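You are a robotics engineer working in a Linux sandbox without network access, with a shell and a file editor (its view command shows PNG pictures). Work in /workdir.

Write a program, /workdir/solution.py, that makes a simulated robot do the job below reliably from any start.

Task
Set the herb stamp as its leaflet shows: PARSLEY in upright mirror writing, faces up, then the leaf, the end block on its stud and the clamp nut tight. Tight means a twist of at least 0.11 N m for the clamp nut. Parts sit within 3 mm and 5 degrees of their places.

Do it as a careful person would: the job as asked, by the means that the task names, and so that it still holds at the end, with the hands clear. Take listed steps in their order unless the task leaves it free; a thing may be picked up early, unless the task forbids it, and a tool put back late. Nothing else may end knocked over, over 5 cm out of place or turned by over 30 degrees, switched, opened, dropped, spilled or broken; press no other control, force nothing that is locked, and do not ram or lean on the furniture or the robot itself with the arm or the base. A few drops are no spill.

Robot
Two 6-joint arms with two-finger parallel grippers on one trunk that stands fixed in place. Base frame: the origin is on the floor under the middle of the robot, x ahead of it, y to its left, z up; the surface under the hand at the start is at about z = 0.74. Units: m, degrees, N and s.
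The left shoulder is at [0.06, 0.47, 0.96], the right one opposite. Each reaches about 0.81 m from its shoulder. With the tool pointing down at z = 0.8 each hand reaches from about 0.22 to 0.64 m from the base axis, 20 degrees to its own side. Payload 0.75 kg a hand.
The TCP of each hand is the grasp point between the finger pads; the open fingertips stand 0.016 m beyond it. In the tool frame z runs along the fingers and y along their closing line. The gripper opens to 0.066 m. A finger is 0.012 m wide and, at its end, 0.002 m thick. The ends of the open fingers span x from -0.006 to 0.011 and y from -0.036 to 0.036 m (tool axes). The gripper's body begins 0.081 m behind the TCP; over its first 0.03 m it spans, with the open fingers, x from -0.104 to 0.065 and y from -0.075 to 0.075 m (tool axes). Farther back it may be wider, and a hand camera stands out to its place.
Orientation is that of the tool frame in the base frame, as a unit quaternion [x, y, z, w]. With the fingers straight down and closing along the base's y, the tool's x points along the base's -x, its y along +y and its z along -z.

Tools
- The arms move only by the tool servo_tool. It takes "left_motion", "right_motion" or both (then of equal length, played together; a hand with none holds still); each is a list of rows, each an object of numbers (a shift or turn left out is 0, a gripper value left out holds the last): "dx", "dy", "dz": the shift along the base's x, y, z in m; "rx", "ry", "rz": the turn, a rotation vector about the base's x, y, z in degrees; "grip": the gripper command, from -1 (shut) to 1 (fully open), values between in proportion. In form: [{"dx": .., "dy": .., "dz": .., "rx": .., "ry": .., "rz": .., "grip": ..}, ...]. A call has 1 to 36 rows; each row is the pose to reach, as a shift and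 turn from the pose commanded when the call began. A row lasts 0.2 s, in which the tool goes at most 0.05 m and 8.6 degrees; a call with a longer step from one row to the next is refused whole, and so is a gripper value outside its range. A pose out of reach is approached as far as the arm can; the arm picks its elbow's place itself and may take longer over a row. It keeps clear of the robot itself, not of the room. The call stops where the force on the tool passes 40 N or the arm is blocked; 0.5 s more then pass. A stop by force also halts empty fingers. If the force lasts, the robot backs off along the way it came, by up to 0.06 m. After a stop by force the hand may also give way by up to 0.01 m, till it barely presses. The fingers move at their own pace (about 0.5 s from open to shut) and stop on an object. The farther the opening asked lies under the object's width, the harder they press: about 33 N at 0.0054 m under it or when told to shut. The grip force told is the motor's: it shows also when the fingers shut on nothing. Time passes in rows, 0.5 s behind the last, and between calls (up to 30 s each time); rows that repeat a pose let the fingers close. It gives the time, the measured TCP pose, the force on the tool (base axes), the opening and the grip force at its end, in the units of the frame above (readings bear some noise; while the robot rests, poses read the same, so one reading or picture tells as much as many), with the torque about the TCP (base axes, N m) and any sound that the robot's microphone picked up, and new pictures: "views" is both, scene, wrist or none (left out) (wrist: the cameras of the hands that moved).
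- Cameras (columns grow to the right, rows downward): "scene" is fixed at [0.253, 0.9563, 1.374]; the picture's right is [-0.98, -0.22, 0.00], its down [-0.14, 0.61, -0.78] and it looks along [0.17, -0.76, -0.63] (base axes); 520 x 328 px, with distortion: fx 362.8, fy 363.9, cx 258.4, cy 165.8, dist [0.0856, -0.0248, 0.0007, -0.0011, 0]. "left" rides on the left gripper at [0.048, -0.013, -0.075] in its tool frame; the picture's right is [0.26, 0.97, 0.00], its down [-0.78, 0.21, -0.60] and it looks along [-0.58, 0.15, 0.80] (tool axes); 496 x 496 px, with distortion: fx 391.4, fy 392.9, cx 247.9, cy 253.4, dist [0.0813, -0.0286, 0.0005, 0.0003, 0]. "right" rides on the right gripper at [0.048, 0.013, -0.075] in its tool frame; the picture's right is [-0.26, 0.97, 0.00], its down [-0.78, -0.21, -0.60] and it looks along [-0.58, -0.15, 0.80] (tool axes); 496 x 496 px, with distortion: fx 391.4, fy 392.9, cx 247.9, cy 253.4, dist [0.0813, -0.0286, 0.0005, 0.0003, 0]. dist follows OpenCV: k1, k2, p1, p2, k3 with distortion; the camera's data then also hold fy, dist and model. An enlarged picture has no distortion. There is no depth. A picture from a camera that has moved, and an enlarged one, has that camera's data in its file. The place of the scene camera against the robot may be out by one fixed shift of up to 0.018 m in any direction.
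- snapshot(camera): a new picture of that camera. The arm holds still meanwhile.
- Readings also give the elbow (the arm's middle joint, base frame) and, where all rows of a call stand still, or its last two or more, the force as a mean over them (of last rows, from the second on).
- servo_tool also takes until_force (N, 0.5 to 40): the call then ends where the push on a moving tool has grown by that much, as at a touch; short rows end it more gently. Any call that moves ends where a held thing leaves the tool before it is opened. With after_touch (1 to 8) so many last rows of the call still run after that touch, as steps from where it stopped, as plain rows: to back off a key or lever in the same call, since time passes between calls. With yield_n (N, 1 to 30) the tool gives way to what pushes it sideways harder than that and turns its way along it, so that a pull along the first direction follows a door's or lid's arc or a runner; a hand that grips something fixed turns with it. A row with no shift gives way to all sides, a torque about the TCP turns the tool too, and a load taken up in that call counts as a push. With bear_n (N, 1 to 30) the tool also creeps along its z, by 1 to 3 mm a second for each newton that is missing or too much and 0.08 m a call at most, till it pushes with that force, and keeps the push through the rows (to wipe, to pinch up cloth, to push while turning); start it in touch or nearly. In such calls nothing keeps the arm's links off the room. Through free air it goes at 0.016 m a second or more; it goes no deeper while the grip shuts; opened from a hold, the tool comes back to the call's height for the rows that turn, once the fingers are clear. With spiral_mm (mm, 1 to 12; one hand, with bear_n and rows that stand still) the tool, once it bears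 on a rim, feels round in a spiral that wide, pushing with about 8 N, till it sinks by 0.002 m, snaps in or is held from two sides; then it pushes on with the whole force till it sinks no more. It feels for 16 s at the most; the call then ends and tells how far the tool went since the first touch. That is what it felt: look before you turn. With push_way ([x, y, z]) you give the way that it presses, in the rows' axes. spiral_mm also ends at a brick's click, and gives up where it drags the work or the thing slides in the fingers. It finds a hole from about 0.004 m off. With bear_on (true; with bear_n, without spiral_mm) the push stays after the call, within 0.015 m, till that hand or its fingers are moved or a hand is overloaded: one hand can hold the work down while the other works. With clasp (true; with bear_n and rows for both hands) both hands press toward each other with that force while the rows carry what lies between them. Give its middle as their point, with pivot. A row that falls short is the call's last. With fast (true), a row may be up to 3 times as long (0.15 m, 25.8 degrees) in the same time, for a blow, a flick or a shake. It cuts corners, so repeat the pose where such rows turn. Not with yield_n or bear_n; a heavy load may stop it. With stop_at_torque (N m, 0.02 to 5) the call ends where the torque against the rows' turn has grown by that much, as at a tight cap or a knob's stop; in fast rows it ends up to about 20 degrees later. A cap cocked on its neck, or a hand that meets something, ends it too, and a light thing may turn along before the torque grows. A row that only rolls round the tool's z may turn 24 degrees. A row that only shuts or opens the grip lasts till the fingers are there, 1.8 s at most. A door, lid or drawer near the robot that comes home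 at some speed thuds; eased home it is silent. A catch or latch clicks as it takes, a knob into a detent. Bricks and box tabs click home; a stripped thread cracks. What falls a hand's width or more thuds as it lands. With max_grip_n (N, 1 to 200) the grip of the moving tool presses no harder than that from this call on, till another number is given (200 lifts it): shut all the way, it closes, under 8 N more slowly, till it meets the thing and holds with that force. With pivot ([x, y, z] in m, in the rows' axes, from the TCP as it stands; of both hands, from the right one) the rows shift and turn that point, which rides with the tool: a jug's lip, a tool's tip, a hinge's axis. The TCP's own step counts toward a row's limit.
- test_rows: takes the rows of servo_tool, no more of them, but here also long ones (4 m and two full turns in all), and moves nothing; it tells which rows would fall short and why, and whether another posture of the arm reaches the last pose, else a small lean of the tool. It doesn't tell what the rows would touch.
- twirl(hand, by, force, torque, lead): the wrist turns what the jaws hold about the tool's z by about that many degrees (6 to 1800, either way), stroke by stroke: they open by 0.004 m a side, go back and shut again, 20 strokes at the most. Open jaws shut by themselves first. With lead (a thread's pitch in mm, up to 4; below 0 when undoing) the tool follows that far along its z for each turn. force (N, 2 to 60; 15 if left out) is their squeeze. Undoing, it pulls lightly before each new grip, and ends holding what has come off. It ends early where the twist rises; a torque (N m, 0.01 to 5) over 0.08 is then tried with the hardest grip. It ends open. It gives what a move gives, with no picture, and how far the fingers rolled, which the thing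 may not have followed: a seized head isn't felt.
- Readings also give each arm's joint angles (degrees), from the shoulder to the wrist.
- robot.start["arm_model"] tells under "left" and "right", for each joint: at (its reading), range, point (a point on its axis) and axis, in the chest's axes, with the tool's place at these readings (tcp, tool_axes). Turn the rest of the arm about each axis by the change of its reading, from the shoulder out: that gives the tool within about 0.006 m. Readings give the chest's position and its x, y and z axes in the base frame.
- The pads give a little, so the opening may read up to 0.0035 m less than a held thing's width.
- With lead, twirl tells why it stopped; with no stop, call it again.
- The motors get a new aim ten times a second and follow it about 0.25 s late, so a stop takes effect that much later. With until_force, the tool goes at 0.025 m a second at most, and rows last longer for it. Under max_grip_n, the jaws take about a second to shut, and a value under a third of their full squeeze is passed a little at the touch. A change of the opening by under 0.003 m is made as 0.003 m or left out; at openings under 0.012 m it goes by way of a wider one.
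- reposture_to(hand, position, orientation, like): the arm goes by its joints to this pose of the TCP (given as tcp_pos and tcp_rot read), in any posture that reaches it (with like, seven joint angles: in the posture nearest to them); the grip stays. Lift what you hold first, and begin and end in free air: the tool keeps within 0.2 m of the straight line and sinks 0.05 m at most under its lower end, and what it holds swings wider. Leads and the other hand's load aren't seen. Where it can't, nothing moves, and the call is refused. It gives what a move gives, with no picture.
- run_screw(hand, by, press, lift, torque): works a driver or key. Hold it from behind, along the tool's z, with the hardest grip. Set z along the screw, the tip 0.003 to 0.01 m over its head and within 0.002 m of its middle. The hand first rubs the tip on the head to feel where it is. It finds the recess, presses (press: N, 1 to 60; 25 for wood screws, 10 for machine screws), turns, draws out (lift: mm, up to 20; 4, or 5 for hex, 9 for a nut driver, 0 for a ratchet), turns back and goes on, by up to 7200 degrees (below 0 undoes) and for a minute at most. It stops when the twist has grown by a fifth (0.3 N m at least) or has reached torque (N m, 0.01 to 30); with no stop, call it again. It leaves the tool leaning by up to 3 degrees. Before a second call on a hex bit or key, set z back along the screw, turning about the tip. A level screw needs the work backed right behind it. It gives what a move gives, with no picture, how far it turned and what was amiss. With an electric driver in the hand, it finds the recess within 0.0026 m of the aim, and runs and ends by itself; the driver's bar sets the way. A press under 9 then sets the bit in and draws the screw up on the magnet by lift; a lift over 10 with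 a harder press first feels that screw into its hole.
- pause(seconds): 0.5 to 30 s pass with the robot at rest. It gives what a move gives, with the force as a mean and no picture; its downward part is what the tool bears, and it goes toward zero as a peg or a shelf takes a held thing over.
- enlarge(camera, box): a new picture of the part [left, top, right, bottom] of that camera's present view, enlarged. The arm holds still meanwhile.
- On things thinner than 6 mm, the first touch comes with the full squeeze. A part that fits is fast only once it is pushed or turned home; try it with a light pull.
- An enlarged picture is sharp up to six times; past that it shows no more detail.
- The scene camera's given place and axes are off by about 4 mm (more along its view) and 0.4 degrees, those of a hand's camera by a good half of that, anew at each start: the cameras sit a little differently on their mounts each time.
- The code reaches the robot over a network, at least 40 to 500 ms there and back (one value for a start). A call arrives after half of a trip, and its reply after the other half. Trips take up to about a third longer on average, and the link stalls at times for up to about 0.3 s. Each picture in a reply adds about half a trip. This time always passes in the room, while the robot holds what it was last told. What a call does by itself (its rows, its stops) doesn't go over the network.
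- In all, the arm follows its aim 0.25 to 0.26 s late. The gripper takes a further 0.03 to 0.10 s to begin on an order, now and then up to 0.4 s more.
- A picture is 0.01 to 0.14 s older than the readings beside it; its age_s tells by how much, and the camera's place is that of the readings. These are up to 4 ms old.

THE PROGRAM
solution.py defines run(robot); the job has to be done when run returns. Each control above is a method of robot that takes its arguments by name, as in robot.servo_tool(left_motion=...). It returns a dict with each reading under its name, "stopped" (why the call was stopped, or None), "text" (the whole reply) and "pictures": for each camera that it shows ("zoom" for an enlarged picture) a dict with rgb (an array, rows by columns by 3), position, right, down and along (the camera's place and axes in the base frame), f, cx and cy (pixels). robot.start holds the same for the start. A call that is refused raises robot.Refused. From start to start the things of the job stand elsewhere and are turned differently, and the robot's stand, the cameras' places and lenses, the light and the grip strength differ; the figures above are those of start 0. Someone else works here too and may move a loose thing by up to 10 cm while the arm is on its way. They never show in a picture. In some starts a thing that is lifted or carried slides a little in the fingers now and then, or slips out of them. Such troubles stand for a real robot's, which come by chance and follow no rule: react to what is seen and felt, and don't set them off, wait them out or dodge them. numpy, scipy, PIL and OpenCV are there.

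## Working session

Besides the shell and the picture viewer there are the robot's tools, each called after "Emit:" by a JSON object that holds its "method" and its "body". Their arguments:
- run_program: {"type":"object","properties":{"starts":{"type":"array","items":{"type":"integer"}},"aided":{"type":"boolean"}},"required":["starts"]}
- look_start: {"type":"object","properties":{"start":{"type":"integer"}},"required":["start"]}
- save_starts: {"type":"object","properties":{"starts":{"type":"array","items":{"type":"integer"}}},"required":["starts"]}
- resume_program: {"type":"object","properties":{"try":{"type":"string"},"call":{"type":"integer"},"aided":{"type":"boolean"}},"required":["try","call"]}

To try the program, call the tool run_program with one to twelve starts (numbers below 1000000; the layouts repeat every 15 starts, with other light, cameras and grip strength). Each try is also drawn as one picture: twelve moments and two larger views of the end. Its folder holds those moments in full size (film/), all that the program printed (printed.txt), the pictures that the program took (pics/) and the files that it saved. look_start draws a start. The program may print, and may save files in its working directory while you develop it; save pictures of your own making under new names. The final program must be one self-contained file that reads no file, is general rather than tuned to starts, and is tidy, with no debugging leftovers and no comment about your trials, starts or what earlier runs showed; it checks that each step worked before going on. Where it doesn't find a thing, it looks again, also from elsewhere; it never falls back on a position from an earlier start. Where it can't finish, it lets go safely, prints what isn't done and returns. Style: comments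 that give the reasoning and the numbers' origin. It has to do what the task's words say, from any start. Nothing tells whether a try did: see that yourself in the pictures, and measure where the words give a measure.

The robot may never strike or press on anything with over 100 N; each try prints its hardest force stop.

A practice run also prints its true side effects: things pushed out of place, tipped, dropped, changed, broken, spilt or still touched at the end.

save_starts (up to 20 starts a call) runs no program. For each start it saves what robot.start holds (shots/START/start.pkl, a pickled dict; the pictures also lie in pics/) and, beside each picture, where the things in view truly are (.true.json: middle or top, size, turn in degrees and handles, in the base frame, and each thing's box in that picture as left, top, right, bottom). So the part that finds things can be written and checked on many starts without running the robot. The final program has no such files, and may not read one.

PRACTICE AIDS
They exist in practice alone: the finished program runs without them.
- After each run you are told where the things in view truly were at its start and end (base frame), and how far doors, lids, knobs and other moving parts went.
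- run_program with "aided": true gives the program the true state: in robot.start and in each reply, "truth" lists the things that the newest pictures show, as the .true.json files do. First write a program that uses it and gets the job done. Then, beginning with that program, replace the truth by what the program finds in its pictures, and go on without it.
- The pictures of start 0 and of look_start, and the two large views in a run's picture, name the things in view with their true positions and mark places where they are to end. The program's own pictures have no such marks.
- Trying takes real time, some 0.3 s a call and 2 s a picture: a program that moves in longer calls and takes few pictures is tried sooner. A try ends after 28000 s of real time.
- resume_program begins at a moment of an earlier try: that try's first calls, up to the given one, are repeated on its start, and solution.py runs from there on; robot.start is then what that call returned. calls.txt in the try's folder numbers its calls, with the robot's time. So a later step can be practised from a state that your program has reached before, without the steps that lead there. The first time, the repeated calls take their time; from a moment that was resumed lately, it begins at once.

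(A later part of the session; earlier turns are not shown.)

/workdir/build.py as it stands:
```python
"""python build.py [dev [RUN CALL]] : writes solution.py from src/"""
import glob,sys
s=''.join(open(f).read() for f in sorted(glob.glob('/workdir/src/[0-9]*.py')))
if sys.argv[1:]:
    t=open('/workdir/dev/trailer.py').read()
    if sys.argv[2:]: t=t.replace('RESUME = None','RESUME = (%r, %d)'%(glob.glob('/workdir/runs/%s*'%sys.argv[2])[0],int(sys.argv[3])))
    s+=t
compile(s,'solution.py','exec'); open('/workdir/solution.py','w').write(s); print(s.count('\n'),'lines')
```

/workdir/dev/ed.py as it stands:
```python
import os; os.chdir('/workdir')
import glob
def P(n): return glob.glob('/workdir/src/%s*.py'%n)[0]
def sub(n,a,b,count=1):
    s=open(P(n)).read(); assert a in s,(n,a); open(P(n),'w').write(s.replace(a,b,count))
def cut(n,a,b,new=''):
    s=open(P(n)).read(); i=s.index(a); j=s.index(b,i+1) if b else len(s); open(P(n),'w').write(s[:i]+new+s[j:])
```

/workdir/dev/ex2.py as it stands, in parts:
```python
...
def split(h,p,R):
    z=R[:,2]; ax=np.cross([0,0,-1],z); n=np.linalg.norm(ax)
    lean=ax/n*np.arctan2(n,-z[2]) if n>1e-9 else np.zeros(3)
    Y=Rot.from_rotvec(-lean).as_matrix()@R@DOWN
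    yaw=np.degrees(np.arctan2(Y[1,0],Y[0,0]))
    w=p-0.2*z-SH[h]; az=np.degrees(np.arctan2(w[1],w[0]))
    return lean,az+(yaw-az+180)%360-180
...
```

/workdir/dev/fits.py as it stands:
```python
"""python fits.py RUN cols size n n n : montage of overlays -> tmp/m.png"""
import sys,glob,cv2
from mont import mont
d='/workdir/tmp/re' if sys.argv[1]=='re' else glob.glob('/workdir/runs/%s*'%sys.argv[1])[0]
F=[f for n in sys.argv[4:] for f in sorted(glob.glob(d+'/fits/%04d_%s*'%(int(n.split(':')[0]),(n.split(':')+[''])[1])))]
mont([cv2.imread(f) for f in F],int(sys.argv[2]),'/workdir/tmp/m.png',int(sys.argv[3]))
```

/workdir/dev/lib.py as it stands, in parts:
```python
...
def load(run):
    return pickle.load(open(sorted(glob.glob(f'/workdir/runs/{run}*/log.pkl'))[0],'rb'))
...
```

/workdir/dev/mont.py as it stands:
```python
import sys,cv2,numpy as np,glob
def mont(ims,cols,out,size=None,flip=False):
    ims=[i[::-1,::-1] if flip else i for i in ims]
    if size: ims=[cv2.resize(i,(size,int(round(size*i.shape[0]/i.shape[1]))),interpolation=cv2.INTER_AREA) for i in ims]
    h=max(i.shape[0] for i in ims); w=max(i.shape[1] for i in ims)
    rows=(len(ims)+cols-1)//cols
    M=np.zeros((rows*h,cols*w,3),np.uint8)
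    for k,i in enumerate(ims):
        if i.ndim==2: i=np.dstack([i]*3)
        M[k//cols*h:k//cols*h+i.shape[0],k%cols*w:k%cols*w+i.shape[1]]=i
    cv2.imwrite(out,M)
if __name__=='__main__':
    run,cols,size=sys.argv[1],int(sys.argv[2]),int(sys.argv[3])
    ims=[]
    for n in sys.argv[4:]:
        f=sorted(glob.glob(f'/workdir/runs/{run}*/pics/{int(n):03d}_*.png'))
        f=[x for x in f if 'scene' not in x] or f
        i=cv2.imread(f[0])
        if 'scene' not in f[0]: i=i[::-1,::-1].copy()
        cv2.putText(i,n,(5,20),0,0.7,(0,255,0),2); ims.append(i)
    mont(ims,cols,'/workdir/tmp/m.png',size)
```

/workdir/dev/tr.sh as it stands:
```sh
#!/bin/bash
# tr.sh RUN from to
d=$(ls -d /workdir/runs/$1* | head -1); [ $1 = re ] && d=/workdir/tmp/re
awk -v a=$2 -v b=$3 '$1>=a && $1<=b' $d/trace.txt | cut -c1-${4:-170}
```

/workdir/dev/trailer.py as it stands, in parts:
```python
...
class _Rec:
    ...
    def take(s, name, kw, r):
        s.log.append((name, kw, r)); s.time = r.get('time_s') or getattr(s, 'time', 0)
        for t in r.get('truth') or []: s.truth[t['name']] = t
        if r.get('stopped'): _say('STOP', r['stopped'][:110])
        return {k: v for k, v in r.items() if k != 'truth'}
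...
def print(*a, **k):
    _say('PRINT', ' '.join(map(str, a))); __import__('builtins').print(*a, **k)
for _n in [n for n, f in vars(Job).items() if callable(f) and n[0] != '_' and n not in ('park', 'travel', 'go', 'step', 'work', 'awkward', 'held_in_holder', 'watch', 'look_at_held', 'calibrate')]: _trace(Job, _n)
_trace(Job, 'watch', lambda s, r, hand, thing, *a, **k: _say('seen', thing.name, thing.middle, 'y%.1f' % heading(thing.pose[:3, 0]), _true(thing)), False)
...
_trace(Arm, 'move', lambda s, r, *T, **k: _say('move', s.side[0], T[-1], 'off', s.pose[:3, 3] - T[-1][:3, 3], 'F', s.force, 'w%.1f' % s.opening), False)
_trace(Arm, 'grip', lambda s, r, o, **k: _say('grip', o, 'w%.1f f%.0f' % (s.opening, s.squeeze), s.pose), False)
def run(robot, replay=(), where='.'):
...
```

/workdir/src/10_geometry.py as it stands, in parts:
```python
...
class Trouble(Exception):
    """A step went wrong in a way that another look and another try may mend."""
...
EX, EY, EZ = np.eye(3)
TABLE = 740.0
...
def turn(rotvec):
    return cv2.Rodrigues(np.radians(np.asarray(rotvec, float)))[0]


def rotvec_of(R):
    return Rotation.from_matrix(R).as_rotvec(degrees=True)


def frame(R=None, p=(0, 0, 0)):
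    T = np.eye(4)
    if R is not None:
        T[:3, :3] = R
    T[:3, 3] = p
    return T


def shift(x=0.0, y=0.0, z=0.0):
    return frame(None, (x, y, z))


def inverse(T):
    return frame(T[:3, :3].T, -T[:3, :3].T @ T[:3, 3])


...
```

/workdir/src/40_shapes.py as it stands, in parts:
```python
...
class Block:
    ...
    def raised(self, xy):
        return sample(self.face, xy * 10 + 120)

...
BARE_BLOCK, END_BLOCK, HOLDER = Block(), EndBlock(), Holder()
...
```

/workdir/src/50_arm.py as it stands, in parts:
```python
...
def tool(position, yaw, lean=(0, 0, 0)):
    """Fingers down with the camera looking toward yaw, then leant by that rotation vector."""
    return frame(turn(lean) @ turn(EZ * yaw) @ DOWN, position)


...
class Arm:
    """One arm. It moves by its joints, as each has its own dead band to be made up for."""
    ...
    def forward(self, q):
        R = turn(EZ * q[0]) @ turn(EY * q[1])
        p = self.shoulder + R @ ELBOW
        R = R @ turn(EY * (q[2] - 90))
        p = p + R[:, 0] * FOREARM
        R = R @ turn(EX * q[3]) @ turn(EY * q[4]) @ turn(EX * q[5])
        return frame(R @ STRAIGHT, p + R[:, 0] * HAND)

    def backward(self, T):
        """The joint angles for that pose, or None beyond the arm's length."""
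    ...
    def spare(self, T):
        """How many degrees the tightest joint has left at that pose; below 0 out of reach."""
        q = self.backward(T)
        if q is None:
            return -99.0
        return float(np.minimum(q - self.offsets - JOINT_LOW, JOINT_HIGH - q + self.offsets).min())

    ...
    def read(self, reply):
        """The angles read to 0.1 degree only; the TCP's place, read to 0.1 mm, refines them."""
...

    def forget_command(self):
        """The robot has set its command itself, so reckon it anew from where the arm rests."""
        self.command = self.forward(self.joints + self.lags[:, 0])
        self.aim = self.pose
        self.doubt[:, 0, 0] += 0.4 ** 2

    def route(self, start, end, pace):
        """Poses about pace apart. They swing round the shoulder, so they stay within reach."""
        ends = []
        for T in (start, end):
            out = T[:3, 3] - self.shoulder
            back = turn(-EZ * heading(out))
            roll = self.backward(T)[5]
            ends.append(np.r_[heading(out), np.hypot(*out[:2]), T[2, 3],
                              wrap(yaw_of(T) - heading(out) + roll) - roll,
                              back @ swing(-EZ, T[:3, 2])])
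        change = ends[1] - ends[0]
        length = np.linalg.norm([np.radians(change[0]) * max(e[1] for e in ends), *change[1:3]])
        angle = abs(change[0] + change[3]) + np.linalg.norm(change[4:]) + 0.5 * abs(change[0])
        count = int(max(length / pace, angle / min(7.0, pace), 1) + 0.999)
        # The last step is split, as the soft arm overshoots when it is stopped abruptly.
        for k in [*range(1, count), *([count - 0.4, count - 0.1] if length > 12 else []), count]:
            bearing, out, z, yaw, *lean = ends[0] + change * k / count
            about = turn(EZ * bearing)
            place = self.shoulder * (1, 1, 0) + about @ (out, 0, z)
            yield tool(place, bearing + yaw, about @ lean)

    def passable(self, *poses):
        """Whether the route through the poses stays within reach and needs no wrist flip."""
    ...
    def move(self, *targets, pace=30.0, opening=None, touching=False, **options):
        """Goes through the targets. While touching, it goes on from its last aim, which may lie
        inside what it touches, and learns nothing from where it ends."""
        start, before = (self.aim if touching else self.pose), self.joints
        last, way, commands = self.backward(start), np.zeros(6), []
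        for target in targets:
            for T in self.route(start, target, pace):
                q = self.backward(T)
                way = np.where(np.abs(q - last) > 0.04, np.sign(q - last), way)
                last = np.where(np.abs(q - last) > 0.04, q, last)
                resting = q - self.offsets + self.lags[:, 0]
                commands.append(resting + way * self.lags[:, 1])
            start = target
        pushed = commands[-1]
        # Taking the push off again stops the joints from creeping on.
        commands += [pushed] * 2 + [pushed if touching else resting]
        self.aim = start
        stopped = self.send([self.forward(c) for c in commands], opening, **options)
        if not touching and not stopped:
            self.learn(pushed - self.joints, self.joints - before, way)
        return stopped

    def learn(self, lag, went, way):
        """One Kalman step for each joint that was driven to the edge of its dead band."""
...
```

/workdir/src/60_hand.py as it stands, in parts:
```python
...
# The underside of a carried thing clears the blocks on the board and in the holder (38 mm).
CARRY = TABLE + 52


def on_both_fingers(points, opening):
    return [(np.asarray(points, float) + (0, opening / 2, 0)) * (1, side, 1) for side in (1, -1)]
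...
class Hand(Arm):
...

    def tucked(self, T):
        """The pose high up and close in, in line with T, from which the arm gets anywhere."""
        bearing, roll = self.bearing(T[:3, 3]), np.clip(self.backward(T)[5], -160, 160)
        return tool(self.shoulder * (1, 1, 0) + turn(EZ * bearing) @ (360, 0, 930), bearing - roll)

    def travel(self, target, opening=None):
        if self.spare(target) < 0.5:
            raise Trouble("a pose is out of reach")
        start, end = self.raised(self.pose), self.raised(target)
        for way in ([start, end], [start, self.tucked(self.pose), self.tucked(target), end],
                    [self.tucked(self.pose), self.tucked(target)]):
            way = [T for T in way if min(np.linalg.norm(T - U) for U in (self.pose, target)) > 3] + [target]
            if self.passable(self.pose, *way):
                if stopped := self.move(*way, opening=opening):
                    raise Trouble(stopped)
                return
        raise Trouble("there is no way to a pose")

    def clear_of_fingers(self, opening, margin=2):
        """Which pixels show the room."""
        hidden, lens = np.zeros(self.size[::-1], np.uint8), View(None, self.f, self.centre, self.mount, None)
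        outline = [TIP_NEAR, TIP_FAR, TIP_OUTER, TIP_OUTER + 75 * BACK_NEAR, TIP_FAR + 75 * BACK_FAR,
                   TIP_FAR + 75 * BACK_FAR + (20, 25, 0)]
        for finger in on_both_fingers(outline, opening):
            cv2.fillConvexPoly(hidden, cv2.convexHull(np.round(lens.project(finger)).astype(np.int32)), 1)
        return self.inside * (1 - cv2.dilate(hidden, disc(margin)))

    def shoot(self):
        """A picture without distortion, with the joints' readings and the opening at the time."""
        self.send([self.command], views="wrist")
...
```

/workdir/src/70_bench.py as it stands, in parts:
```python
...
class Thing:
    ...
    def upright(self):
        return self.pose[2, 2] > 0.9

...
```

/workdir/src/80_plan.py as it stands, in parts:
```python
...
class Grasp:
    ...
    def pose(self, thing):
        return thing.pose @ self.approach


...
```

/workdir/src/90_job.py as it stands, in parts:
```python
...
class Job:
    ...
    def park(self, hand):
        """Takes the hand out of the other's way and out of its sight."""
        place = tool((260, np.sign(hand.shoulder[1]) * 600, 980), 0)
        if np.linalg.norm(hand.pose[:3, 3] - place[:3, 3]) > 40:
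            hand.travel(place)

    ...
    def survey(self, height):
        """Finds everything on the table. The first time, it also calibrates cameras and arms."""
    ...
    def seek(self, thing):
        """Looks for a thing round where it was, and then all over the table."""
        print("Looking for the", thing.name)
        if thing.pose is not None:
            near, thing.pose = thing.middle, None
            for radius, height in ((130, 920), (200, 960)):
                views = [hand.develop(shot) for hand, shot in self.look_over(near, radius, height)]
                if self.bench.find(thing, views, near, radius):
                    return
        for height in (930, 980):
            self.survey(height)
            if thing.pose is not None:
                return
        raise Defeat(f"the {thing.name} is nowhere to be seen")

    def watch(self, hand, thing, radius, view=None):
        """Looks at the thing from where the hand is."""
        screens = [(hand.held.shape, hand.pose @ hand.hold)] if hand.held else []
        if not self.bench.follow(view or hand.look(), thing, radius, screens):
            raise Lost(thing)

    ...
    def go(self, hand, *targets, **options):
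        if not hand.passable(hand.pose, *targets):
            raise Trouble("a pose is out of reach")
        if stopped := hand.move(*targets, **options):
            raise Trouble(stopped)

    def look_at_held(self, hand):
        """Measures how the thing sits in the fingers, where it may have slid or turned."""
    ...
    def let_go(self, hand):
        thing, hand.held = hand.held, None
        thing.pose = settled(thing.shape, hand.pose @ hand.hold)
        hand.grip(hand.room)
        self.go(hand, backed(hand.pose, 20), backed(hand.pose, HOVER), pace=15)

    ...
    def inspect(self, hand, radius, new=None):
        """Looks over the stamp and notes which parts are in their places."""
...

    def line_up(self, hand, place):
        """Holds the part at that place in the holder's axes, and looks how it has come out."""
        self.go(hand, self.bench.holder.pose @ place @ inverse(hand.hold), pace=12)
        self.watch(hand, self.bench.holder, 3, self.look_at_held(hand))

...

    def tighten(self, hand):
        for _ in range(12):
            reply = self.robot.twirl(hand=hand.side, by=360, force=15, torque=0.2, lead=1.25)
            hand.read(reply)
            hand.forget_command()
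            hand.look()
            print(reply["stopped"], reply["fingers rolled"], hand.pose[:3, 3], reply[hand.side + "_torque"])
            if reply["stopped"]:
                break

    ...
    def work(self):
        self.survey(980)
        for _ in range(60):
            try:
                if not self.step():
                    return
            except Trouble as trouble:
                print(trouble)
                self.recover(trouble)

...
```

```bash
cd /workdir; dev/tr.sh 017 182 256 | grep -v 'PRINT [A-Z] '
```

```text
 182    track holder sup 0.90 seen 0.64 d [0.5 -0.1 -0.2|-0.7 0.4 -0.1] -> [336.5 26.8 742.7|-0.7 0.4 47.3]
 182    seen holder [336.4  26.9 750.7] y47.3 true [333  27 758] y47 t0
 182   track P sup 0.84 seen 0.42 d [-1.0 -0.3 -0.1|-0.0 0.1 0.2] -> [393.2 88.1 750.6|-0.0 0.1 47.5]
 182   track A sup 0.61 seen 0.45 d [-1.0 -0.0 -0.1|-0.1 0.1 0.6] -> [381.5 75.8 750.7|-0.1 0.1 47.9]
 182   track R sup 0.79 seen 0.47 d [-0.6 -0.2 -0.1|-0.0 0.1 -0.1] -> [370.4 63.5 750.6|-0.0 0.1 47.3]
 182   track S sup 0.79 seen 0.52 d [-0.5 -0.0 -0.1|-0.0 0.1 0.3] -> [358.8 51.2 750.6|-0.0 0.1 47.6]
 182   track L sup 0.84 seen 0.46 d [-0.4 0.1 -0.1|0.0 -0.0 0.0] -> [347.3 38.8 750.7|0.0 -0.0 47.3]
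 182   track E sup 0.83 seen 0.51 d [-0.7 0.5 -0.1|-0.1 -0.0 -0.2] -> [335.3 26.4 750.6|-0.1 -0.0 47.1]
 182   track Y sup 0.79 seen 1.00 d [-4.3 0.5 -0.2|-0.2 0.2 -0.4] -> [321.3 11.2 750.5|-0.2 0.2 46.9]
 182   PRINT 
 182 ferry leaf
 182  take leaf grasp(left w22 lean40 skew-9 along0 cost87)
 184    move l [681.1 396.1 812.8|y28.9 l40.0] off [-6.3 19.2 -2. ] F [ 0.2 -1.   0.2] w42.9
 185    track leaf sup 0.82 seen 1.00 d [-1.6 0.8 -0.6|-0.3 0.5 0.2] -> [715.6 415.8 739.8|-0.3 0.5 38.1]
 185    seen leaf [715.7 415.9 754.7] y38.1 true [712 416 755] y39 t0
 186    move l [710.4 413.0 770.0|y29.1 l40.0] off [-0.7 13.2  1.7] F [1.5 0.  1.9] w42.9
 187    track leaf sup 0.58 seen 0.90 d [2.5 1.9 1.9|-0.2 1.6 0.2] -> [716.5 419.0 741.7|-0.2 1.6 38.3]
 187 PRINT the leaf is not where it was
 187 recover the leaf is not where it was
 188   grip 57.90 w57.8 f0 [709.6 426.5 771.8|y30.8 l43.7]
 189   move l [677.5 406.1 811.6|y30.8 l43.7] off [-1.2 11.4 -2.6] F [ 0.4 -1.2 -0.6] w57.8
 189  seek leaf
 189   PRINT Looking for the leaf
 189   look_over [715.7 415.9 754.7] 130 920
 191     move l [591.8 376.3 920.0|y-35.0 l5.0] off [-3.8  7.3 -4.5] F [ 0.7  0.5 -2.5] w65.8
 193     move l [550.0 470.1 920.0|y-25.0 l20.0] off [ 0.5  4.7 -3.1] F [ 4.3 -0.3  1. ] w65.8
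 194 ferry leaf
 194  take leaf grasp(left w22 lean40 skew0 along0 cost61)
 196    move l [683.2 407.1 811.1|y29.1 l40.0] off [ 0.9  4.7 -5.6] F [-1.   0.2 -0.4] w39.8
 197    track leaf sup 0.87 seen 1.00 d [-2.1 1.3 1.2|-0.2 0.4 1.1] -> [716.8 427.4 739.9|-0.2 0.4 30.2]
 197    seen leaf [716.9 427.5 754.8] y30.2 true [713 428 755] y30 t0
 198    move l [711.7 424.5 770.2|y30.2 l40.0] off [7.2 4.3 9. ] F [0.3 0.  0. ] w39.8
 199    track leaf sup 0.80 seen 1.00 d [-0.7 0.2 0.7|-0.1 0.9 0.4] -> [716.2 427.3 740.6|-0.1 0.9 30.6]
 199    seen leaf [716.4 427.4 755.5] y30.6 true [713 428 755] y30 t0
 200    move l [711.2 424.4 770.9|y30.6 l40.0] off [0.4 6.5 0.7] F [-2.7  0.   0.7] w39.8
 201    track leaf sup 0.84 seen 1.00 d [-0.9 -0.3 0.1|0.0 0.9 0.4] -> [715.7 426.7 740.7|0.0 0.9 31.0]
 201    seen leaf [715.9 426.8 755.6] y31.0 true [713 428 755] y30 t0
 202    move l [710.7 423.7 770.9|y31.0 l40.0] off [6.3 3.8 8.1] F [ 2.6 -0.1 -0.4] w39.8
 203    track leaf sup 0.80 seen 1.00 d [1.2 0.3 -0.3|-0.3 0.4 -1.2] -> [716.8 427.7 740.4|-0.3 0.4 29.9]
 203    seen leaf [716.8 427.8 755.2] y29.9 true [713 428 755] y30 t0
 204    move l [711.6 424.8 770.6|y29.9 l40.0] off [1.7 3.1 2.9] F [-0.6 -0.2 -0.6] w39.8
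 205    grip 0 w20.8 f33 [713.8 427.9 773.8|y32.6 l42.1]
 205  put_down left [520.0 196.0 740.0|-0.0 0.0 20.0]
 207    move l [518.7 195.5 825.6|y20.0 l40.0] off [-0.2 -9.8  0.1] F [ 0.1 -0.2 -0.3] w20.8
 208    track leaf sup 0.91 seen 0.67 d [0.7 0.1 0.3|-0.1 0.9 -0.1] -> [520.3 185.9 792.2|-1.7 0.8 23.3]
 208    hold [-19.8 0.1 -26.8|-0.2 40.9 -0.2] w20.8 at [520.3 185.9 792.2|-1.7 0.8 23.3] true [517 186 806] y24 t2
 209    move l [517.6 195.0 772.7|y20.1 l40.9] off [ 5.2 -4.1  1.2] F [0.5 1.  1.8] w20.8
 209   let_go left
 210     grip 40.00 w39.8 f0 [523.1 191.2 774.4|y23.3 l41.5]
 211     move l [489.3 177.5 815.6|y23.3 l41.5] off [ 1.5 -4.4  3. ] F [-0.5  0.6 -0.9] w39.8
 212    track leaf sup 0.89 seen 1.00 d [-0.4 -0.5 -0.8|-0.4 0.4 -0.1] -> [525.2 191.1 739.9|-0.4 0.4 22.8]
 212    seen leaf [525.3 191.2 754.8] y22.8 true [522 191 755] y23 t0
 212 set_part leaf grasp(left w22 lean0 skew0 along0 cost0)
 212  take leaf grasp(left w22 lean0 skew0 along0 cost0)
 213    move l [525.7 191.4 823.2|y22.8 l0.0] off [ 7.7 -2.1 14.2] F [-0.1  0.2 -0.5] w39.8
 214    track leaf sup 0.89 seen 1.00 d [0.8 -0.5 1.0|-0.9 -0.3 0.4] -> [526.2 191.1 740.9|-0.9 -0.3 23.1]
 214    seen leaf [526.1 191.2 755.7] y23.1 true [522 191 755] y23 t0
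 215    move l [526.5 191.4 769.1|y23.1 l0.0] off [10.9 -4.9 16.7] F [-4.6  2.6  7.1] w39.8
 216    track leaf sup 0.84 seen 0.95 d [1.1 -0.4 -0.2|-1.1 0.6 -0.5] -> [527.2 191.3 740.7|-1.1 0.6 22.6]
 216    seen leaf [527.2 191.6 755.5] y22.6 true [524 191 755] y23 t1
 217    move l [527.7 191.8 768.9|y22.6 l0.0] off [13.3 -6.4 17.1] F [-1.6  0.   6.2] w39.8
 218    track leaf sup 0.84 seen 0.95 d [2.5 -2.9 0.1|-0.9 0.4 -1.2] -> [530.7 189.8 740.8|-0.9 0.4 21.4]
 218    seen leaf [530.7 190.1 755.7] y21.4 true [527 189 755] y21 t0
 219    move l [531.1 190.3 769.0|y21.4 l0.0] off [12.7 -6.6 16.7] F [ 0.8 -0.2 10.6] w40.0
 220    track leaf sup 0.84 seen 0.95 d [1.6 -2.3 -0.2|-1.1 0.5 -0.9] -> [533.0 188.5 740.6|-1.1 0.5 20.5]
 220    seen leaf [533.1 188.8 755.5] y20.5 true [529 188 755] y21 t1
 221    move l [533.5 189.0 768.9|y20.5 l0.0] off [11.7 -6.3 16.9] F [-3.   0.8 11.4] w39.8
 222    grip 0 w17.8 f32 [546.6 184.8 785.6|y19.4 l4.4]
 222 PRINT the fingers missed the leaf
 222 recover the fingers missed the leaf
 223   grip 32.80 w32.8 f0 [547.3 184.4 785.9|y19.4 l4.6]
 224   move l [543.3 186.3 840.7|y19.4 l4.6] off [ 4.2 -0.7  4.8] F [ 0.7 -0.6  0.3] w32.8
 224 set_part leaf grasp(left w22 lean0 skew0 along0 cost0)
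 224  take leaf grasp(left w22 lean0 skew0 along0 cost0)
 225    move l [533.5 189.0 823.9|y20.5 l0.0] off [ 4.5 -0.7 -1.1] F [ 1.4 -1.  -0.1] w39.8
 226    track leaf sup 0.86 seen 1.00 d [2.9 -9.8 0.1|-0.7 -0.2 -1.4] -> [539.2 180.6 740.8|-0.7 -0.2 19.1]
 226    seen leaf [539.1 180.8 755.6] y19.1 true [535 181 755] y19 t0
 227    move l [539.6 180.9 769.0|y19.1 l0.0] off [ 1.2  0.7 -8.6] F [-2.3  0.6 -0.6] w39.8
 228    track leaf sup 0.89 seen 1.00 d [-0.2 0.2 0.8|-0.1 -0.2 0.4] -> [538.8 180.9 741.5|-0.1 -0.2 19.5]
 228    seen leaf [538.8 180.9 756.4] y19.5 true [535 181 755] y19 t0
 229    move l [539.3 181.0 769.8|y19.5 l0.0] off [ 5.6 -2.5  1.2] F [ 3.8 -2.5 -0.6] w39.8
 230    track leaf sup 0.89 seen 0.95 d [0.2 -0.0 -0.5|-0.7 -0.0 -0.6] -> [539.0 180.9 741.1|-0.7 -0.0 18.9]
 230    seen leaf [538.9 181.1 755.9] y18.9 true [535 181 755] y19 t0
 231    move l [539.4 181.2 769.3|y18.9 l0.0] off [ 4.9 -2.   2. ] F [ 0.  -0.8 -0.2] w39.8
 232    track leaf sup 0.90 seen 0.97 d [0.2 -0.3 0.0|-0.8 0.0 -0.0] -> [539.2 180.8 741.1|-0.8 0.0 18.9]
 232    seen leaf [539.2 181.  756. ] y18.9 true [535 181 755] y19 t0
 233    move l [539.6 181.2 769.4|y18.9 l0.0] off [ 3.6 -1.6  1.8] F [-0.4  0.1 -0.4] w39.8
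 234    grip 0 w20.8 f33 [543.9 179.3 771.0|y18.7 l1.6]
 235   move l [312.0 0.5 824.5|y47.3 l0.0] off [ -6.1 -11.6  -2. ] F [-0.1  0.3  0. ] w20.8
 236   track leaf sup 0.90 seen 0.64 d [-0.5 -0.0 -0.8|-0.2 0.4 -0.0] -> [300.5 -14.9 792.5|1.8 3.4 47.3]
 236   hold [-4.9 -0.0 -30.6|-0.2 0.4 -0.0] w20.8 at [300.5 -14.9 792.5|1.8 3.4 47.3] true [298 -15 805] y47 t4
 236   track holder sup 0.91 seen 0.44 d [-0.2 0.4 -0.0|0.3 0.1 0.0] -> [336.0 27.1 742.7|0.3 0.1 47.3]
 236   seen holder [336.   27.  750.7] y47.3 true [333  27 758] y47 t0
 236  line_up left [-40.5 0.0 19.0|0.0 0.0 0.0]
 237    move l [311.9 0.7 792.3|y47.4 l0.4] off [ -2.1 -12.8  -2.1] F [ 0.9 -2.8 -2.2] w20.8
 238    track leaf sup 0.86 seen 0.64 d [-0.1 0.1 0.2|0.2 -0.1 0.1] -> [305.2 -16.0 760.3|1.3 2.1 48.2]
 238    hold [-5.0 0.1 -30.4|-0.1 0.3 0.1] w20.8 at [305.2 -16.0 760.3|1.3 2.1 48.2] true [302 -16 772] y48 t3
 238    track holder sup 0.89 seen 0.42 d [0.3 0.2 0.2|1.0 -0.0 -0.1] -> [336.1 27.4 742.9|1.0 -0.0 47.3]
 238    seen holder [336.2  27.3 750.9] y47.3 true [333  27 758] y47 t0
 238   rel [-52.9 -6.6 17.5|1.3 2.1 0.9]
 239   move l [312.1 1.1 791.2|y47.2 l0.3] off [ -0.8 -12.6   3.1] F [ 1.  -1.6  0.7] w20.8
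 239   rel [-51.3 -7.9 21.2|0.2 2.0 0.7]
 240   move l [312.1 1.1 791.2|y47.2 l0.3] off [ -1.3 -11.6   5.8] F [-1.6  2.4 -0.1] w20.8
 240   rel [-50.9 -6.8 24.0|0.2 2.0 0.6]
 241   move l [312.1 1.1 791.2|y47.2 l0.3] off [  0.4 -12.4   5.5] F [ 0.7 -2.2 -1.2] w20.8
 241   rel [-50.3 -9.0 23.7|-0.5 1.9 0.3]
 242   move l [312.1 1.1 791.2|y47.2 l0.3] off [  0.8 -11.1   8.8] F [-2.2  3.1  0.2] w20.8
 242   rel [-49.0 -8.4 27.0|-0.4 1.6 0.6]
 243   move l [312.1 1.1 791.2|y47.2 l0.3] off [  1.7 -10.5   8.1] F [-1.7  2.5  0.4] w20.8
 244   move l [312.1 1.1 782.2|y47.2 l0.3] off [  2.5 -12.1   6.7] F [-0.9  1.1  6.6] w20.8
 244   rel [-48.5 -10.7 15.9|-1.1 1.5 0.2]
 244  feel_in left
 246   move l [317.6 6.9 781.2|y47.2 l0.3] off [  2.7 -10.9   7.7] F [ 0.2 -5.2  8.4] w20.8
 246  let_go left
 247    grip 40.00 w39.8 f0 [320.3 -3.6 789.1|y48.1 l2.1]
 248    move l [318.8 -2.2 844.1|y48.1 l2.1] off [ 2.9  5.  -4.5] F [-1.5  2.   0.4] w39.8
 248  inspect left 5 leaf
 249    move l [298.9 -13.1 847.9|y47.3 l0.0] off [-1.1  2.5 -6.8] F [ 1.5 -2.4 -1.2] w65.8
 250    track holder sup 0.88 seen 0.61 d [-0.4 -0.6 -0.4|0.1 0.1 0.0] -> [336.4 26.6 742.5|0.1 0.1 47.3]
 250    seen holder [336.4  26.6 750.5] y47.3 true [333  27 758] y47 t0
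 250   track P sup 0.85 seen 0.44 d [-0.3 -0.3 -0.1|-0.0 0.1 0.3] -> [393.7 88.3 750.4|-0.0 0.1 47.7]
 250   track A sup 0.68 seen 0.43 d [-0.2 -0.1 -0.1|0.0 0.1 0.7] -> [382.1 76.0 750.5|0.0 0.1 48.1]
 250   track R sup 0.79 seen 0.47 d [0.0 -0.3 -0.1|-0.0 0.0 0.3] -> [370.9 63.6 750.4|-0.0 0.0 47.6]
 250   track S sup 0.87 seen 0.46 d [0.1 -0.1 -0.1|-0.0 0.0 -0.1] -> [359.2 51.3 750.4|-0.0 0.0 47.2]
 250   track L sup 0.90 seen 0.46 d [0.2 -0.0 -0.1|-0.0 -0.0 -0.2] -> [347.7 38.9 750.5|-0.0 -0.0 47.1]
 250   track E sup 0.86 seen 0.54 d [-0.3 0.5 -0.0|0.2 -0.0 -0.1] -> [335.5 26.4 750.5|0.2 -0.0 47.2]
 250   track Y sup 0.92 seen 0.46 d [-3.2 0.4 -0.0|-0.1 0.2 0.4] -> [322.0 11.7 750.5|-0.1 0.2 47.7]
 250   track leaf sup 0.25 seen 1.00 d [-2.8 -2.5 -0.0|0.0 -0.0 0.7] -> [313.0 -2.5 750.5|0.0 -0.0 48.0]
 250   PRINT leaf [-2.8 -2.5 -0. ] 0.7 0.25
 250   PRINT 
 250 ferry end block
 250  take end block grasp(right w22 lean15 skew0 along0 cost22)
 252    move l [260.0 600.0 980.0|y-0.0 l0.0] off [ 0.9 37.4 -4. ] F [-2.2 -0.3 -1.2] w65.8
 254    STOP stopped in row 3 (right hand): the force on the tool passed its limit at 50 N (the readings are from after the
 254    move r [491.7 -92.9 816.9|y64.9 l15.0] off [  15.2 -207.1   40.2] F [-3.3 -2.8  3.2] w39.7
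 254 PRINT stopped in row 3 (right hand): the force on the tool passed its limit at 50 N (the readings are from after the stop); the commanded pose is now the measured on
 254 recover stopped in row 3 (right hand): the force on the tool passed its limit at 50 N (the readings are from after the stop); the commanded pose is now the measured 
 254 ferry end block
 254  take end block grasp(right w22 lean15 skew0 along0 cost22)
 255    STOP stopped in row 3 (right hand): the force on the tool passed its limit at 46 N (the readings are from after the
 255    move r [491.7 -92.9 816.9|y64.9 l15.0] off [  16.4 -208.4   38.4] F [-3.  -0.4  1.5] w39.7
 255 PRINT stopped in row 3 (right hand): the force on the tool passed its limit at 46 N (the readings are from after the stop); the commanded pose is now the measured on
 255 recover stopped in row 3 (right hand): the force on the tool passed its limit at 46 N (the readings are from after the stop); the commanded pose is now the measured 
 255 ferry end block
 255  take end block grasp(right w22 lean15 skew0 along0 cost22)
 256    STOP stopped in row 3 (right hand): the force on the tool passed its limit at 61 N (the readings are from after the
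 256    move r [491.7 -92.9 816.9|y64.9 l15.0] off [  16.8 -209.4   36.8] F [-2.2 -1.5  4.2] w39.7
 256 PRINT stopped in row 3 (right hand): the force on the tool passed its limit at 61 N (the readings are from after the stop); the commanded pose is now the measured on
 256 recover stopped in row 3 (right hand): the force on the tool passed its limit at 61 N (the readings are from after the stop); the commanded pose is now the measured 
 256 ferry end block
 256  take end block grasp(right w22 lean15 skew0 along0 cost22)
```

View /workdir/runs/017_start8/film.png

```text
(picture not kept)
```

```bash
cd /workdir/dev; cat > cmd1.py <<'E'
from lib import *
np.set_printoptions(suppress=True,linewidth=200,precision=1)
class Fake:
    def __init__(s,start): s.start=start
log=load(sys.argv[1]); side=sys.argv[2]; a=Arm(Fake(log[0][2]),side); C=a.command
for i,(n,kw,r) in enumerate(log):
    if side+'_motion' not in kw and kw.get('hand')!=side: continue
    if n=='servo_tool':
        w=kw[side+'_motion'][-1]; C=frame(turn([w.get(k,0) for k in('rx','ry','rz')])@C[:3,:3],C[:3,3]+1000*np.array([w.get(k,0) for k in('dx','dy','dz')]))
    a.read(r); M=a.forward(a.joints); extra=[l for l in r['text'].split('\n') if not l.startswith(('left_','right_','chest','time','stops so','left joints','right joints','picture'))]
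    if r['stopped'] or 'spiral_mm' in kw or n!='servo_tool': C=M
    if int(sys.argv[3])<=i<=int(sys.argv[4]) and (len(kw.get(side+'_motion',[0]*9))>1):
        print(i,len(kw.get(side+'_motion',[])),a.joints,'lag',a.backward(C)-a.joints,'d',C[:3,3]-M[:3,3],rotvec_of(C[:3,:3]@M[:3,:3].T),str(extra)[:150] if extra else '')
E
python cmd1.py 017 left 70 84;  python cmd1.py 017 left 112 125; python cmd1.py 017 left 168 216; python cmd1.py 017 right 250 256
```

```text
70 20 [-49.8  40.1  75.6  -1.4  65.6 -92.4] lag [-0.1 -0.2 -1.  -0.  -0.2 -0.4] d [ 3.7 -6.2  6.5] [-1.1 -0.9  0.3] 
71 5 [-50.9  40.2  75.4  -1.3  65.8 -95.8] lag [-0.  -0.8 -0.8 -0.2 -0.4  0. ] d [ 4.3 -6.4 10.9] [-1.6 -1.1  0. ] 
73 8 [-50.8  43.6  76.1  -2.   61.5 -95.3] lag [-0.  -0.8 -0.7 -0.  -0.3 -0. ] d [ 4.6 -6.  10.3] [-1.4 -1.1  0. ] 
75 4 [-50.9  43.7  76.2  -1.7  61.5 -95.5] lag [ 0.  -0.8 -0.7 -0.3 -0.4  0.1] d [ 4.7 -6.5 10.6] [-1.7 -1.   0.1] 
76 6 [-50.9  44.1  76.2  -1.9  60.8 -95.5] lag [ 0.   0.4 -0.1 -0.1 -0.9  0.1] d [ 1.7 -2.  -2.8] [-0.5 -0.4 -0. ] 
77 3 [-50.9  44.8  76.3  -1.9  60.  -95.5] lag [-0.  0.  0.  0. -0.  0.] d [0. 0. 0.] [0. 0. 0.] ['the left tool went since the first touch: [-0.0001, 0.0, -0.0067]', 'stopped in row 3 (left hand): it sank and bears again, or is held from two side
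78 6 [-50.4  44.6  76.6  -1.8  60.  -94.7] lag [ 0.8 -0.8  0.6 -0.   0.   0.5] d [4.4 5.3 4.3] [-0.2 -0.1  0.3] 
79 3 [-50.3  44.6  76.6  -2.   59.9 -94.7] lag [ 0.7 -0.8  0.6  0.2  0.1  0.5] d [4.1 5.3 4.3] [-0.  -0.2  0.1] 
80 12 [-50.2  39.7  75.   -1.9  66.9 -94.7] lag [-0.  -0.6  0.3 -0.  -0.2 -0. ] d [-0.  -0.1  3.9] [-0.4 -0.3  0. ] 
81 10 [ -63.3   44.4   62.2   -1.6   74.3 -108.1] lag [-0.1 -0.9  0.9 -0.2 -0.2  0.1] d [-2.1  1.   3.7] [-0.3  0.1 -0.1] 
83 20 [-47.8  21.4 106.4  -1.1  52.3  37. ] lag [-0.1 -2.1  3.3  1.5 -4.1 -1. ] d [0.3 4.8 1. ] [-1.3 -2.8 -0. ] 
84 17 [-38.7  11.9 125.   -1.5  43.2 118. ] lag [ 0.7 -0.6  2.3 -1.7 -4.3  1.8] d [ 0.4  0.5 -4.2] [-2.4 -1.5  0.2] 
112 4 [-54.5  44.9  73.5  -1.9  63.3 -99. ] lag [ 0.1 -0.4 -0.1  0.1 -0.  -0.1] d [ 1.5 -0.8  3.5] [-0.3 -0.3  0.1] 
113 4 [-54.5  44.9  73.5  -1.7  63.2 -99.3] lag [ 0.1 -0.4 -0.1 -0.1  0.   0.2] d [ 0.8 -1.   3.5] [-0.4 -0.1 -0.1] 
114 6 [-54.4  45.2  73.7  -1.9  62.4 -99.3] lag [ 0.   1.1  0.2  0.  -0.2  0.2] d [ -2.1   3.4 -11.1] [ 0.9  0.6 -0.2] 
115 3 [-54.6  45.4  74.6  -1.4  61.1 -99.9] lag [ 0.  0. -0.  0. -0.  0.] d [0. 0. 0.] [0. 0. 0.] ['the left tool went since the first touch: [-0.001, 0.0011, 0.0]']
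116 6 [-54.5  45.6  74.3  -1.9  61.3 -99.1] lag [ 1.2  0.8 -0.5  0.2  0.4  1.1] d [ 8.8  7.4 -4.7] [0.6 0.3 0. ] 
117 3 [-54.5  46.2  74.   -2.1  62.  -98.7] lag [ 1.2  0.2 -0.1  0.4 -0.2  0.7] d [10.5  6.3 -1.1] [ 0.  -0.4  0.4] 
118 12 [-55.7  42.   72.7  -2.5  69.  -99.5] lag [ 1.2 -1.2 -0.3  0.5 -0.2  0.8] d [13.   2.8 11.5] [-1.2 -1.3  0.2] 
119 9 [ -63.7   44.9   61.7   -1.5   74.5 -108.8] lag [ 1.2 -1.9  0.8  0.2 -0.4  0.9] d [11.3  4.9 13.3] [-1.2 -0.8  0.3] 
121 14 [-43.2  30.1  95.5  -0.6  55.7 -83.8] lag [ 1.4 -0.8 -0.9  0.5 -0.   0.6] d [14.1  3.8 10.1] [-0.9 -1.5  0.6] 
123 12 [-42.8  35.3  96.9  -1.2  48.6 -85. ] lag [ 1.5 -0.7 -0.9  0.5  0.2  1. ] d [14.3  4.4  8.7] [-0.7 -1.3  0.2] 
125 3 [-42.8  35.3  96.8  -1.2  48.6 -85. ] lag [ 1.5 -0.7 -0.8  0.5  0.1  1. ] d [14.2  4.5  8.6] [-0.7 -1.3  0.2] 
168 4 [-30.6  48.   71.3  -1.5  61.6 -73.2] lag [ 1.1 -0.2 -2.   0.6  0.7  0.4] d [14.6  5.8 10.7] [-0.2 -1.5  0.4] 
170 3 [-30.7  47.9  71.4  -1.3  61.3 -73.2] lag [ 1.1 -0.1 -2.1  0.5  1.1  0.4] d [13.9  5.7 10.6] [-0.2 -1.2  0.5] 
171 19 [ -60.2   44.9   65.9   -2.3   70.3 -104.8] lag [ 1.4 -1.7  0.8  0.2 -0.3  0.9] d [12.   5.8 12.3] [-1.  -0.8  0.4] 
173 8 [ -60.    47.4   67.8   -1.2   65.9 -104.9] lag [ 1.1 -1.6  0.1  0.1 -0.   0.7] d [11.4  1.8 14.6] [-1.3 -0.8  0.4] 
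175 4 [ -60.2   47.2   68.7   -1.2   65.5 -105.1] lag [ 1.3 -1.7  0.1  0.  -0.3  1. ] d [13.4  1.3 15.3] [-1.7 -1.   0.3] 
176 6 [ -60.2   47.4   69.    -1.8   64.5 -104.9] lag [ 1.4 -0.2  0.6  0.6 -0.8  0.8] d [12.2  7.6 -1.5] [-0.  -0.6  0.3] 
177 3 [ -59.8   47.1   71.1   -1.7   62.1 -104.7] lag [-0.  0. -0.  0.  0.  0.] d [0. 0. 0.] [0. 0. 0.] ['the left tool went since the first touch: [0.0021, 0.0039, 0.0]']
178 6 [ -59.9   47.6   70.2   -1.1   63.3 -104.1] lag [ 1.   0.7 -0.7  0.4  0.5  0.3] d [ 8.9  4.8 -2.9] [ 0.6 -0.1  0.5] 
179 3 [ -59.9   47.6   70.2   -1.1   63.3 -104.1] lag [ 0.9  0.7 -0.7  0.4  0.5  0.3] d [ 8.7  4.6 -3. ] [ 0.6 -0.1  0.4] 
180 12 [ -59.9   42.6   70.    -0.8   69.9 -104.1] lag [-0.1 -0.7 -0.5 -0.3 -0.2 -0.1] d [ 1.3 -5.2  8.5] [-1.3 -0.5  0.1] 
181 7 [ -63.2   44.2   63.4   -1.8   74.1 -108. ] lag [-0.1 -0.8 -0.6  0.2 -0.  -0.3] d [ 2.  -4.  10.1] [-1.1 -0.8  0.1] 
183 20 [-16.4  46.7  73.4  48.   41.3 -79.4] lag [-0.1  0.  -1.3  0.9 -0.2 -0.4] d [ 8.  -2.3  9.1] [ 0.  -1.7 -0.4] 
184 7 [-14.2  48.3  74.   52.8  40.2 -80.5] lag [-0.1 -0.9 -1.2  0.1  0.1 -0.4] d [ 8.1 -2.4 16.9] [-0.6 -2.2  0.3] 
186 13 [-12.   58.4  61.8  50.6  39.1 -76.6] lag [-0.  -0.8 -0.4  0.5 -0.1 -0.5] d [ 5.7 -0.8 13. ] [-0.2 -1.6  0. ] 
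188 3 [-12.   58.4  61.8  50.7  39.2 -76.6] lag [ 0.  -0.9 -0.4  0.4 -0.2 -0.5] d [ 5.8 -1.1 13. ] [-0.3 -1.6  0. ] 
189 10 [-14.9  49.3  74.2  58.8  41.4 -87.5] lag [-0.1 -0.9 -0.9  0.5  0.1 -0.7] d [ 7.2 -2.3 16.1] [-0.4 -2.1  0.2] 
190 20 [-10.   37.6  62.2   1.7  78.1  29.2] lag [ 0.1 -1.6 -0.9 -0.  -0.3  0. ] d [ 6.2  0.2 19.6] [-0.5 -2.7  0.1] 
191 4 [-10.   37.3  62.1   1.6  78.8  29.8] lag [-0.2 -2.  -0.4  0.4 -0.8 -0.6] d [ 5.6 -1.6 20.7] [-0.2 -3.2  0.3] 
193 11 [-2.3 37.5 62.3  6.7 91.6 27.1] lag [-0.2 -1.2  0.2 -0.1 -0.4 -0.3] d [ 1.4 -1.7  8.9] [-0.1 -1.4  0.1] 
195 20 [-13.8  50.2  70.6  49.9  39.4 -79.6] lag [-0.5  0.2 -0.8 -0.1  0.3 -0.1] d [ 2.4 -5.3  2.7] [-0.1 -0.5 -0.2] 
196 2 [-13.8  50.2  70.6  49.2  39.9 -79.1] lag [-0.2 -1.  -1.3  0.2 -0.  -0.3] d [ 9.1 -3.8 18.7] [-0.5 -2.4 -0.1] 
198 12 [-11.2  58.9  58.9  46.6  39.2 -75.2] lag [-0.1 -1.  -0.3  0.9 -0.2 -0.8] d [ 5.7 -1.3 14.3] [-0.1 -1.8 -0. ] 
200 7 [-11.2  58.8  60.1  46.4  39.7 -74.9] lag [-0.1 -0.9 -1.3  0.2 -0.3 -0.6] d [10.2 -3.7 19. ] [-0.7 -2.6  0. ] 
202 4 [-11.3  58.8  58.9  46.   39.8 -75. ] lag [-0.1 -0.9 -0.4  0.2 -0.  -0.5] d [ 5.1 -2.1 13.3] [-0.4 -1.5  0.1] 
204 5 [-11.1  58.4  60.6  46.1  38.3 -74.1] lag [-0.  -0.7 -1.5  0.   0.3 -0.3] d [ 9.1 -1.5 17.6] [-0.4 -2.1  0.3] 
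205 3 [-11.1  58.4  60.6  46.3  38.2 -74.2] lag [-0.  -0.7 -1.5 -0.2  0.4 -0.2] d [ 8.6 -1.4 17.3] [-0.5 -2.   0.4] 
206 20 [ -43.9   38.6   88.3   51.1   49.4 -100.2] lag [-0.3 -1.4 -0.4  0.1 -0.1 -0.4] d [ 2.5 -6.4 14.4] [-1.4 -1.4 -0.1] 
209 11 [ -43.6   45.2   88.2   57.8   45.7 -107.8] lag [-0.  -0.6 -1.1  0.   0.2 -0.5] d [ 6.3 -5.5 10.7] [-1.3 -1.4  0.4] 
210 3 [ -43.6   45.2   88.1   57.9   45.8 -107.8] lag [-0.  -0.6 -1.1 -0.   0.  -0.5] d [ 6.  -5.8 10.2] [-1.4 -1.3  0.4] 
211 12 [ -48.    38.7   90.4   52.6   51.7 -107. ] lag [ 0.1 -0.7 -0.7  0.7 -0.4 -0.5] d [ 6.2 -5.2 10.9] [-1.4 -1.5 -0.2] 
213 12 [-30.3  43.7  65.9  -1.3  66.5 -47.6] lag [ 0.1 -0.8 -0.7  0.2 -0.4 -0.3] d [ 6.8 -1.6 11.1] [-0.8 -1.7  0.4] 
215 14 [-30.3  49.6  65.   -1.4  62.1 -49.1] lag [ 0.1  0.  -0.7  0.3 -0.9 -0.3] d [ 6.9 -2.2  3.6] [-0.6 -1.5  0.2] 
253 20 [ 18.8  25.   95.2   6.   49.9 -31.3] lag [ 0.4  0.6 -1.4 -0.3 -0.3  0.6] d [6.8 4.7 2.4] [ 0.1 -1.  -0.1] 
254 14 [ 19.2  27.3  92.2   5.9  52.3 -29.5] lag [ 0. -0. -0. -0.  0. -0.] d [0. 0. 0.] [0. 0. 0.] ['stopped in row 3 (right hand): the force on the tool passed its limit at 50 N (the readings are from after the stop); the commanded pose is now the 
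255 14 [ 19.1  27.8  91.6   5.8  52.8 -28.9] lag [ 0. -0.  0. -0.  0.  0.] d [0. 0. 0.] [0. 0. 0.] ['stopped in row 3 (right hand): the force on the tool passed its limit at 46 N (the readings are from after the stop); the commanded pose is now the 
256 14 [ 19.   28.5  90.7   5.6  54.  -28. ] lag [ 0.  0. -0.  0.  0.  0.] d [0. 0. 0.] [0. 0. 0.] ['stopped in row 3 (right hand): the force on the tool passed its limit at 61 N (the readings are from after the stop); the commanded pose is now the 
```

```bash
cd /workdir
cd dev; python - <<'E'
from ed import *
cut(50,'    def forget_command(self):','    def route(','''    def forget_command(self):
        """The robot has set its command itself: after a stop, to where the arm is."""
        self.command, self.aim, self.sure = self.forward(self.joints), self.pose, False

    def renew_command(self):
        """Rows go on from the last command, but this call takes a pose in the base frame.
        It needs free air."""
        T = self.forward(self.joints + self.lags[:, 0])
        self.read(self.robot.reposture_to(
            hand=self.side, position=(T[:3, 3] / 1000).tolist(),
            orientation=Rotation.from_matrix(T[:3, :3]).as_quat().tolist(),
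            like=list(self.reply[self.side + "_joint angles"])))
        self.command, self.aim, self.sure = T, self.pose, True

''')
sub(50,'''        if not touching and not stopped:
            self.learn(pushed - self.joints, self.joints - before, way)
''','''        # A miss of over a centimetre is no dead band: the robot has changed its command.
        self.sure &= touching or np.linalg.norm(self.pose[:3, 3] - start[:3, 3]) < 12
        if self.sure and not touching:
            self.learn(pushed - self.joints, self.joints - before, way)
''')
cut(60,'    def tucked(self','    def clear_of_fingers','''    def tucked(self, T):
        """The pose high up and close in, in line with T, from which the arm gets anywhere."""
        bearing, roll = self.bearing(T[:3, 3]), np.clip(self.backward(T)[5], -160, 160)
        return tool(self.shoulder * (1, 1, 0) + turn(EZ * bearing) @ (360, 0, HIGH), bearing - roll)

    def travel(self, target, opening=None):
        """Goes to the target from free air. It stays low only between two low poses, which lie
        among the job's flat parts: the clay extruder beside them is tall."""
        if self.spare(target) < 0.5:
            raise Trouble("a pose is out of reach")
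        for _ in range(2):
            if not self.sure:
                self.renew_command()
            high = [T[2, 3] > HIGH - 40 for T in (self.pose, target)]
            start, end = self.raised(self.pose), self.raised(target)
            tucked = [self.tucked(self.pose), self.tucked(target)]
            ways = [[start, end]] * (high[0] == high[1]) + [
                [start, *tucked[high[0]:2 - high[1]], end], [start, *tucked, end], tucked]
            ways = [[T for T in way if min(np.linalg.norm(T - U) for U in (self.pose, target)) > 3] + [target]
                    for way in ways]
            way = next((way for way in ways if self.passable(self.pose, *way)), None)
            if way is None:
                raise Trouble("there is no way to a pose")
            if stopped := self.move(*way, opening=opening):
                raise Trouble(stopped)
            if self.sure:
                return

''')
sub(60,'''CARRY = TABLE + 52
''','''CARRY = TABLE + 52
# At this height the hand passes over everything on the table, and sees a good part of it.
HIGH = TABLE + 240
''')
sub(90,'((130, 920), (200, 960))','((130, HIGH - 25), (200, HIGH))')
sub(90,'for height in (930, 980):','for height in (HIGH - 25, HIGH + 15):')
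sub(90,'self.survey(980)','self.survey(HIGH)')
sub(90,'* 600, 980), 0)','* 600, HIGH), 0)')
cut(90,'    def line_up(self','    def tighten(self','''    def hold_at(self, *places, **options):
        """Takes the held part through these poses, which are in the holder's axes."""
        hand = self.setter
        self.go(hand, *[self.bench.holder.pose @ place @ inverse(hand.hold) for place in places], **options)
        return self.held_in_holder(hand)[:3, 3]

    def held_in_holder(self, hand):
        return inverse(self.bench.holder.pose) @ hand.pose @ hand.hold

    def line_up(self, place, tolerance):
        """Carries the held part over the holder and lowers it to that pose in the holder's axes."""
        hand, holder = self.setter, self.bench.holder
        self.travel(hand, hand.raised(holder.pose @ place @ inverse(hand.hold)))
        self.watch(hand, holder, 8, self.look_at_held(hand))
        self.hold_at(place, pace=12)
        self.watch(hand, holder, 3, self.look_at_held(hand))
        for _ in range(5):
            if (np.abs(self.held_in_holder(hand)[:3, 3] - place[:3, 3]) < tolerance).all():
                return
            self.hold_at(place)

    def set_block(self, block):
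        """The channel leaves 0.4 mm a side, less than the arm is sure of. So the block goes in
        aslant: its low edge first, then sideways against the wall, then upright."""
        def place(x, y, z, roll=0):
            return block.seat @ frame(turn(EX * roll), (x, y, z))

        depth = HOLDER.rim - HOLDER.floor
        self.line_up(place(-7, 1.8, depth + 4, 6), (2.5, 1.2, 2.0))
        self.hold_at(place(-7, 1.8, depth - 1.5, 6), pace=3, touching=True)
        for sweep in (2.0, 4.0):
            height = self.hold_at(place(-7, -sweep, depth - 2.5, 6), place(-7, -sweep, 3, 3), place(-7, 0, 0.5),
                                  pace=2, touching=True)[2]
            if height < HOLDER.floor + 4:
                break
        else:
            raise Trouble(f"the {block.name} stays on the rim")
        self.hold_at(place(3.5, 0, 0.5), pace=3, touching=True)

    def set_on_stud(self, part):
        hand, entry = self.setter, part.seat.copy()
        entry[2, 3] = HOLDER.stud_top
        self.line_up(shift(z=3) @ entry, (0.8, 0.8, 2.0))
        if self.hold_at(shift(z=-5) @ entry, pace=2, touching=True)[2] > HOLDER.stud_top - 2.5:
            self.feel_in(hand)
        if part is self.bench.end_block:
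            self.hold_at(shift(z=-1) @ part.seat, pace=4, touching=True)
        else:
            self.tighten(hand)

    def feel_in(self, hand):
        hand.read(self.robot.servo_tool(**{hand.side + "_motion": [{}] * 3}, bear_n=5, spiral_mm=3))
        hand.forget_command()
        self.held_in_holder(hand)

    def set_part(self, part, grasp):
        self.take(part, grasp)
        if isinstance(part.shape, Block):
            self.set_block(part)
        else:
            self.set_on_stud(part)
        self.let_go(self.setter)
        self.inspect(self.setter, 5, part)

''')
sub(90,'for _ in range(60):','for _ in range(22):')
E
cd ..; sed -i "s/'park', 'travel', 'go',/'park', 'travel', 'go', 'hold_at',/" dev/trailer.py; cat >> /tmp/x <<'E'
E
sed -i "s/^_trace(Arm, 'grip'/_trace(Arm, 'renew_command', lambda s, r: _say('renewed', s.side, s.pose, s.reply['time_s']), False)\n_trace(Arm, 'grip'/" dev/trailer.py; python build.py dev
```

```text
1962 lines
```

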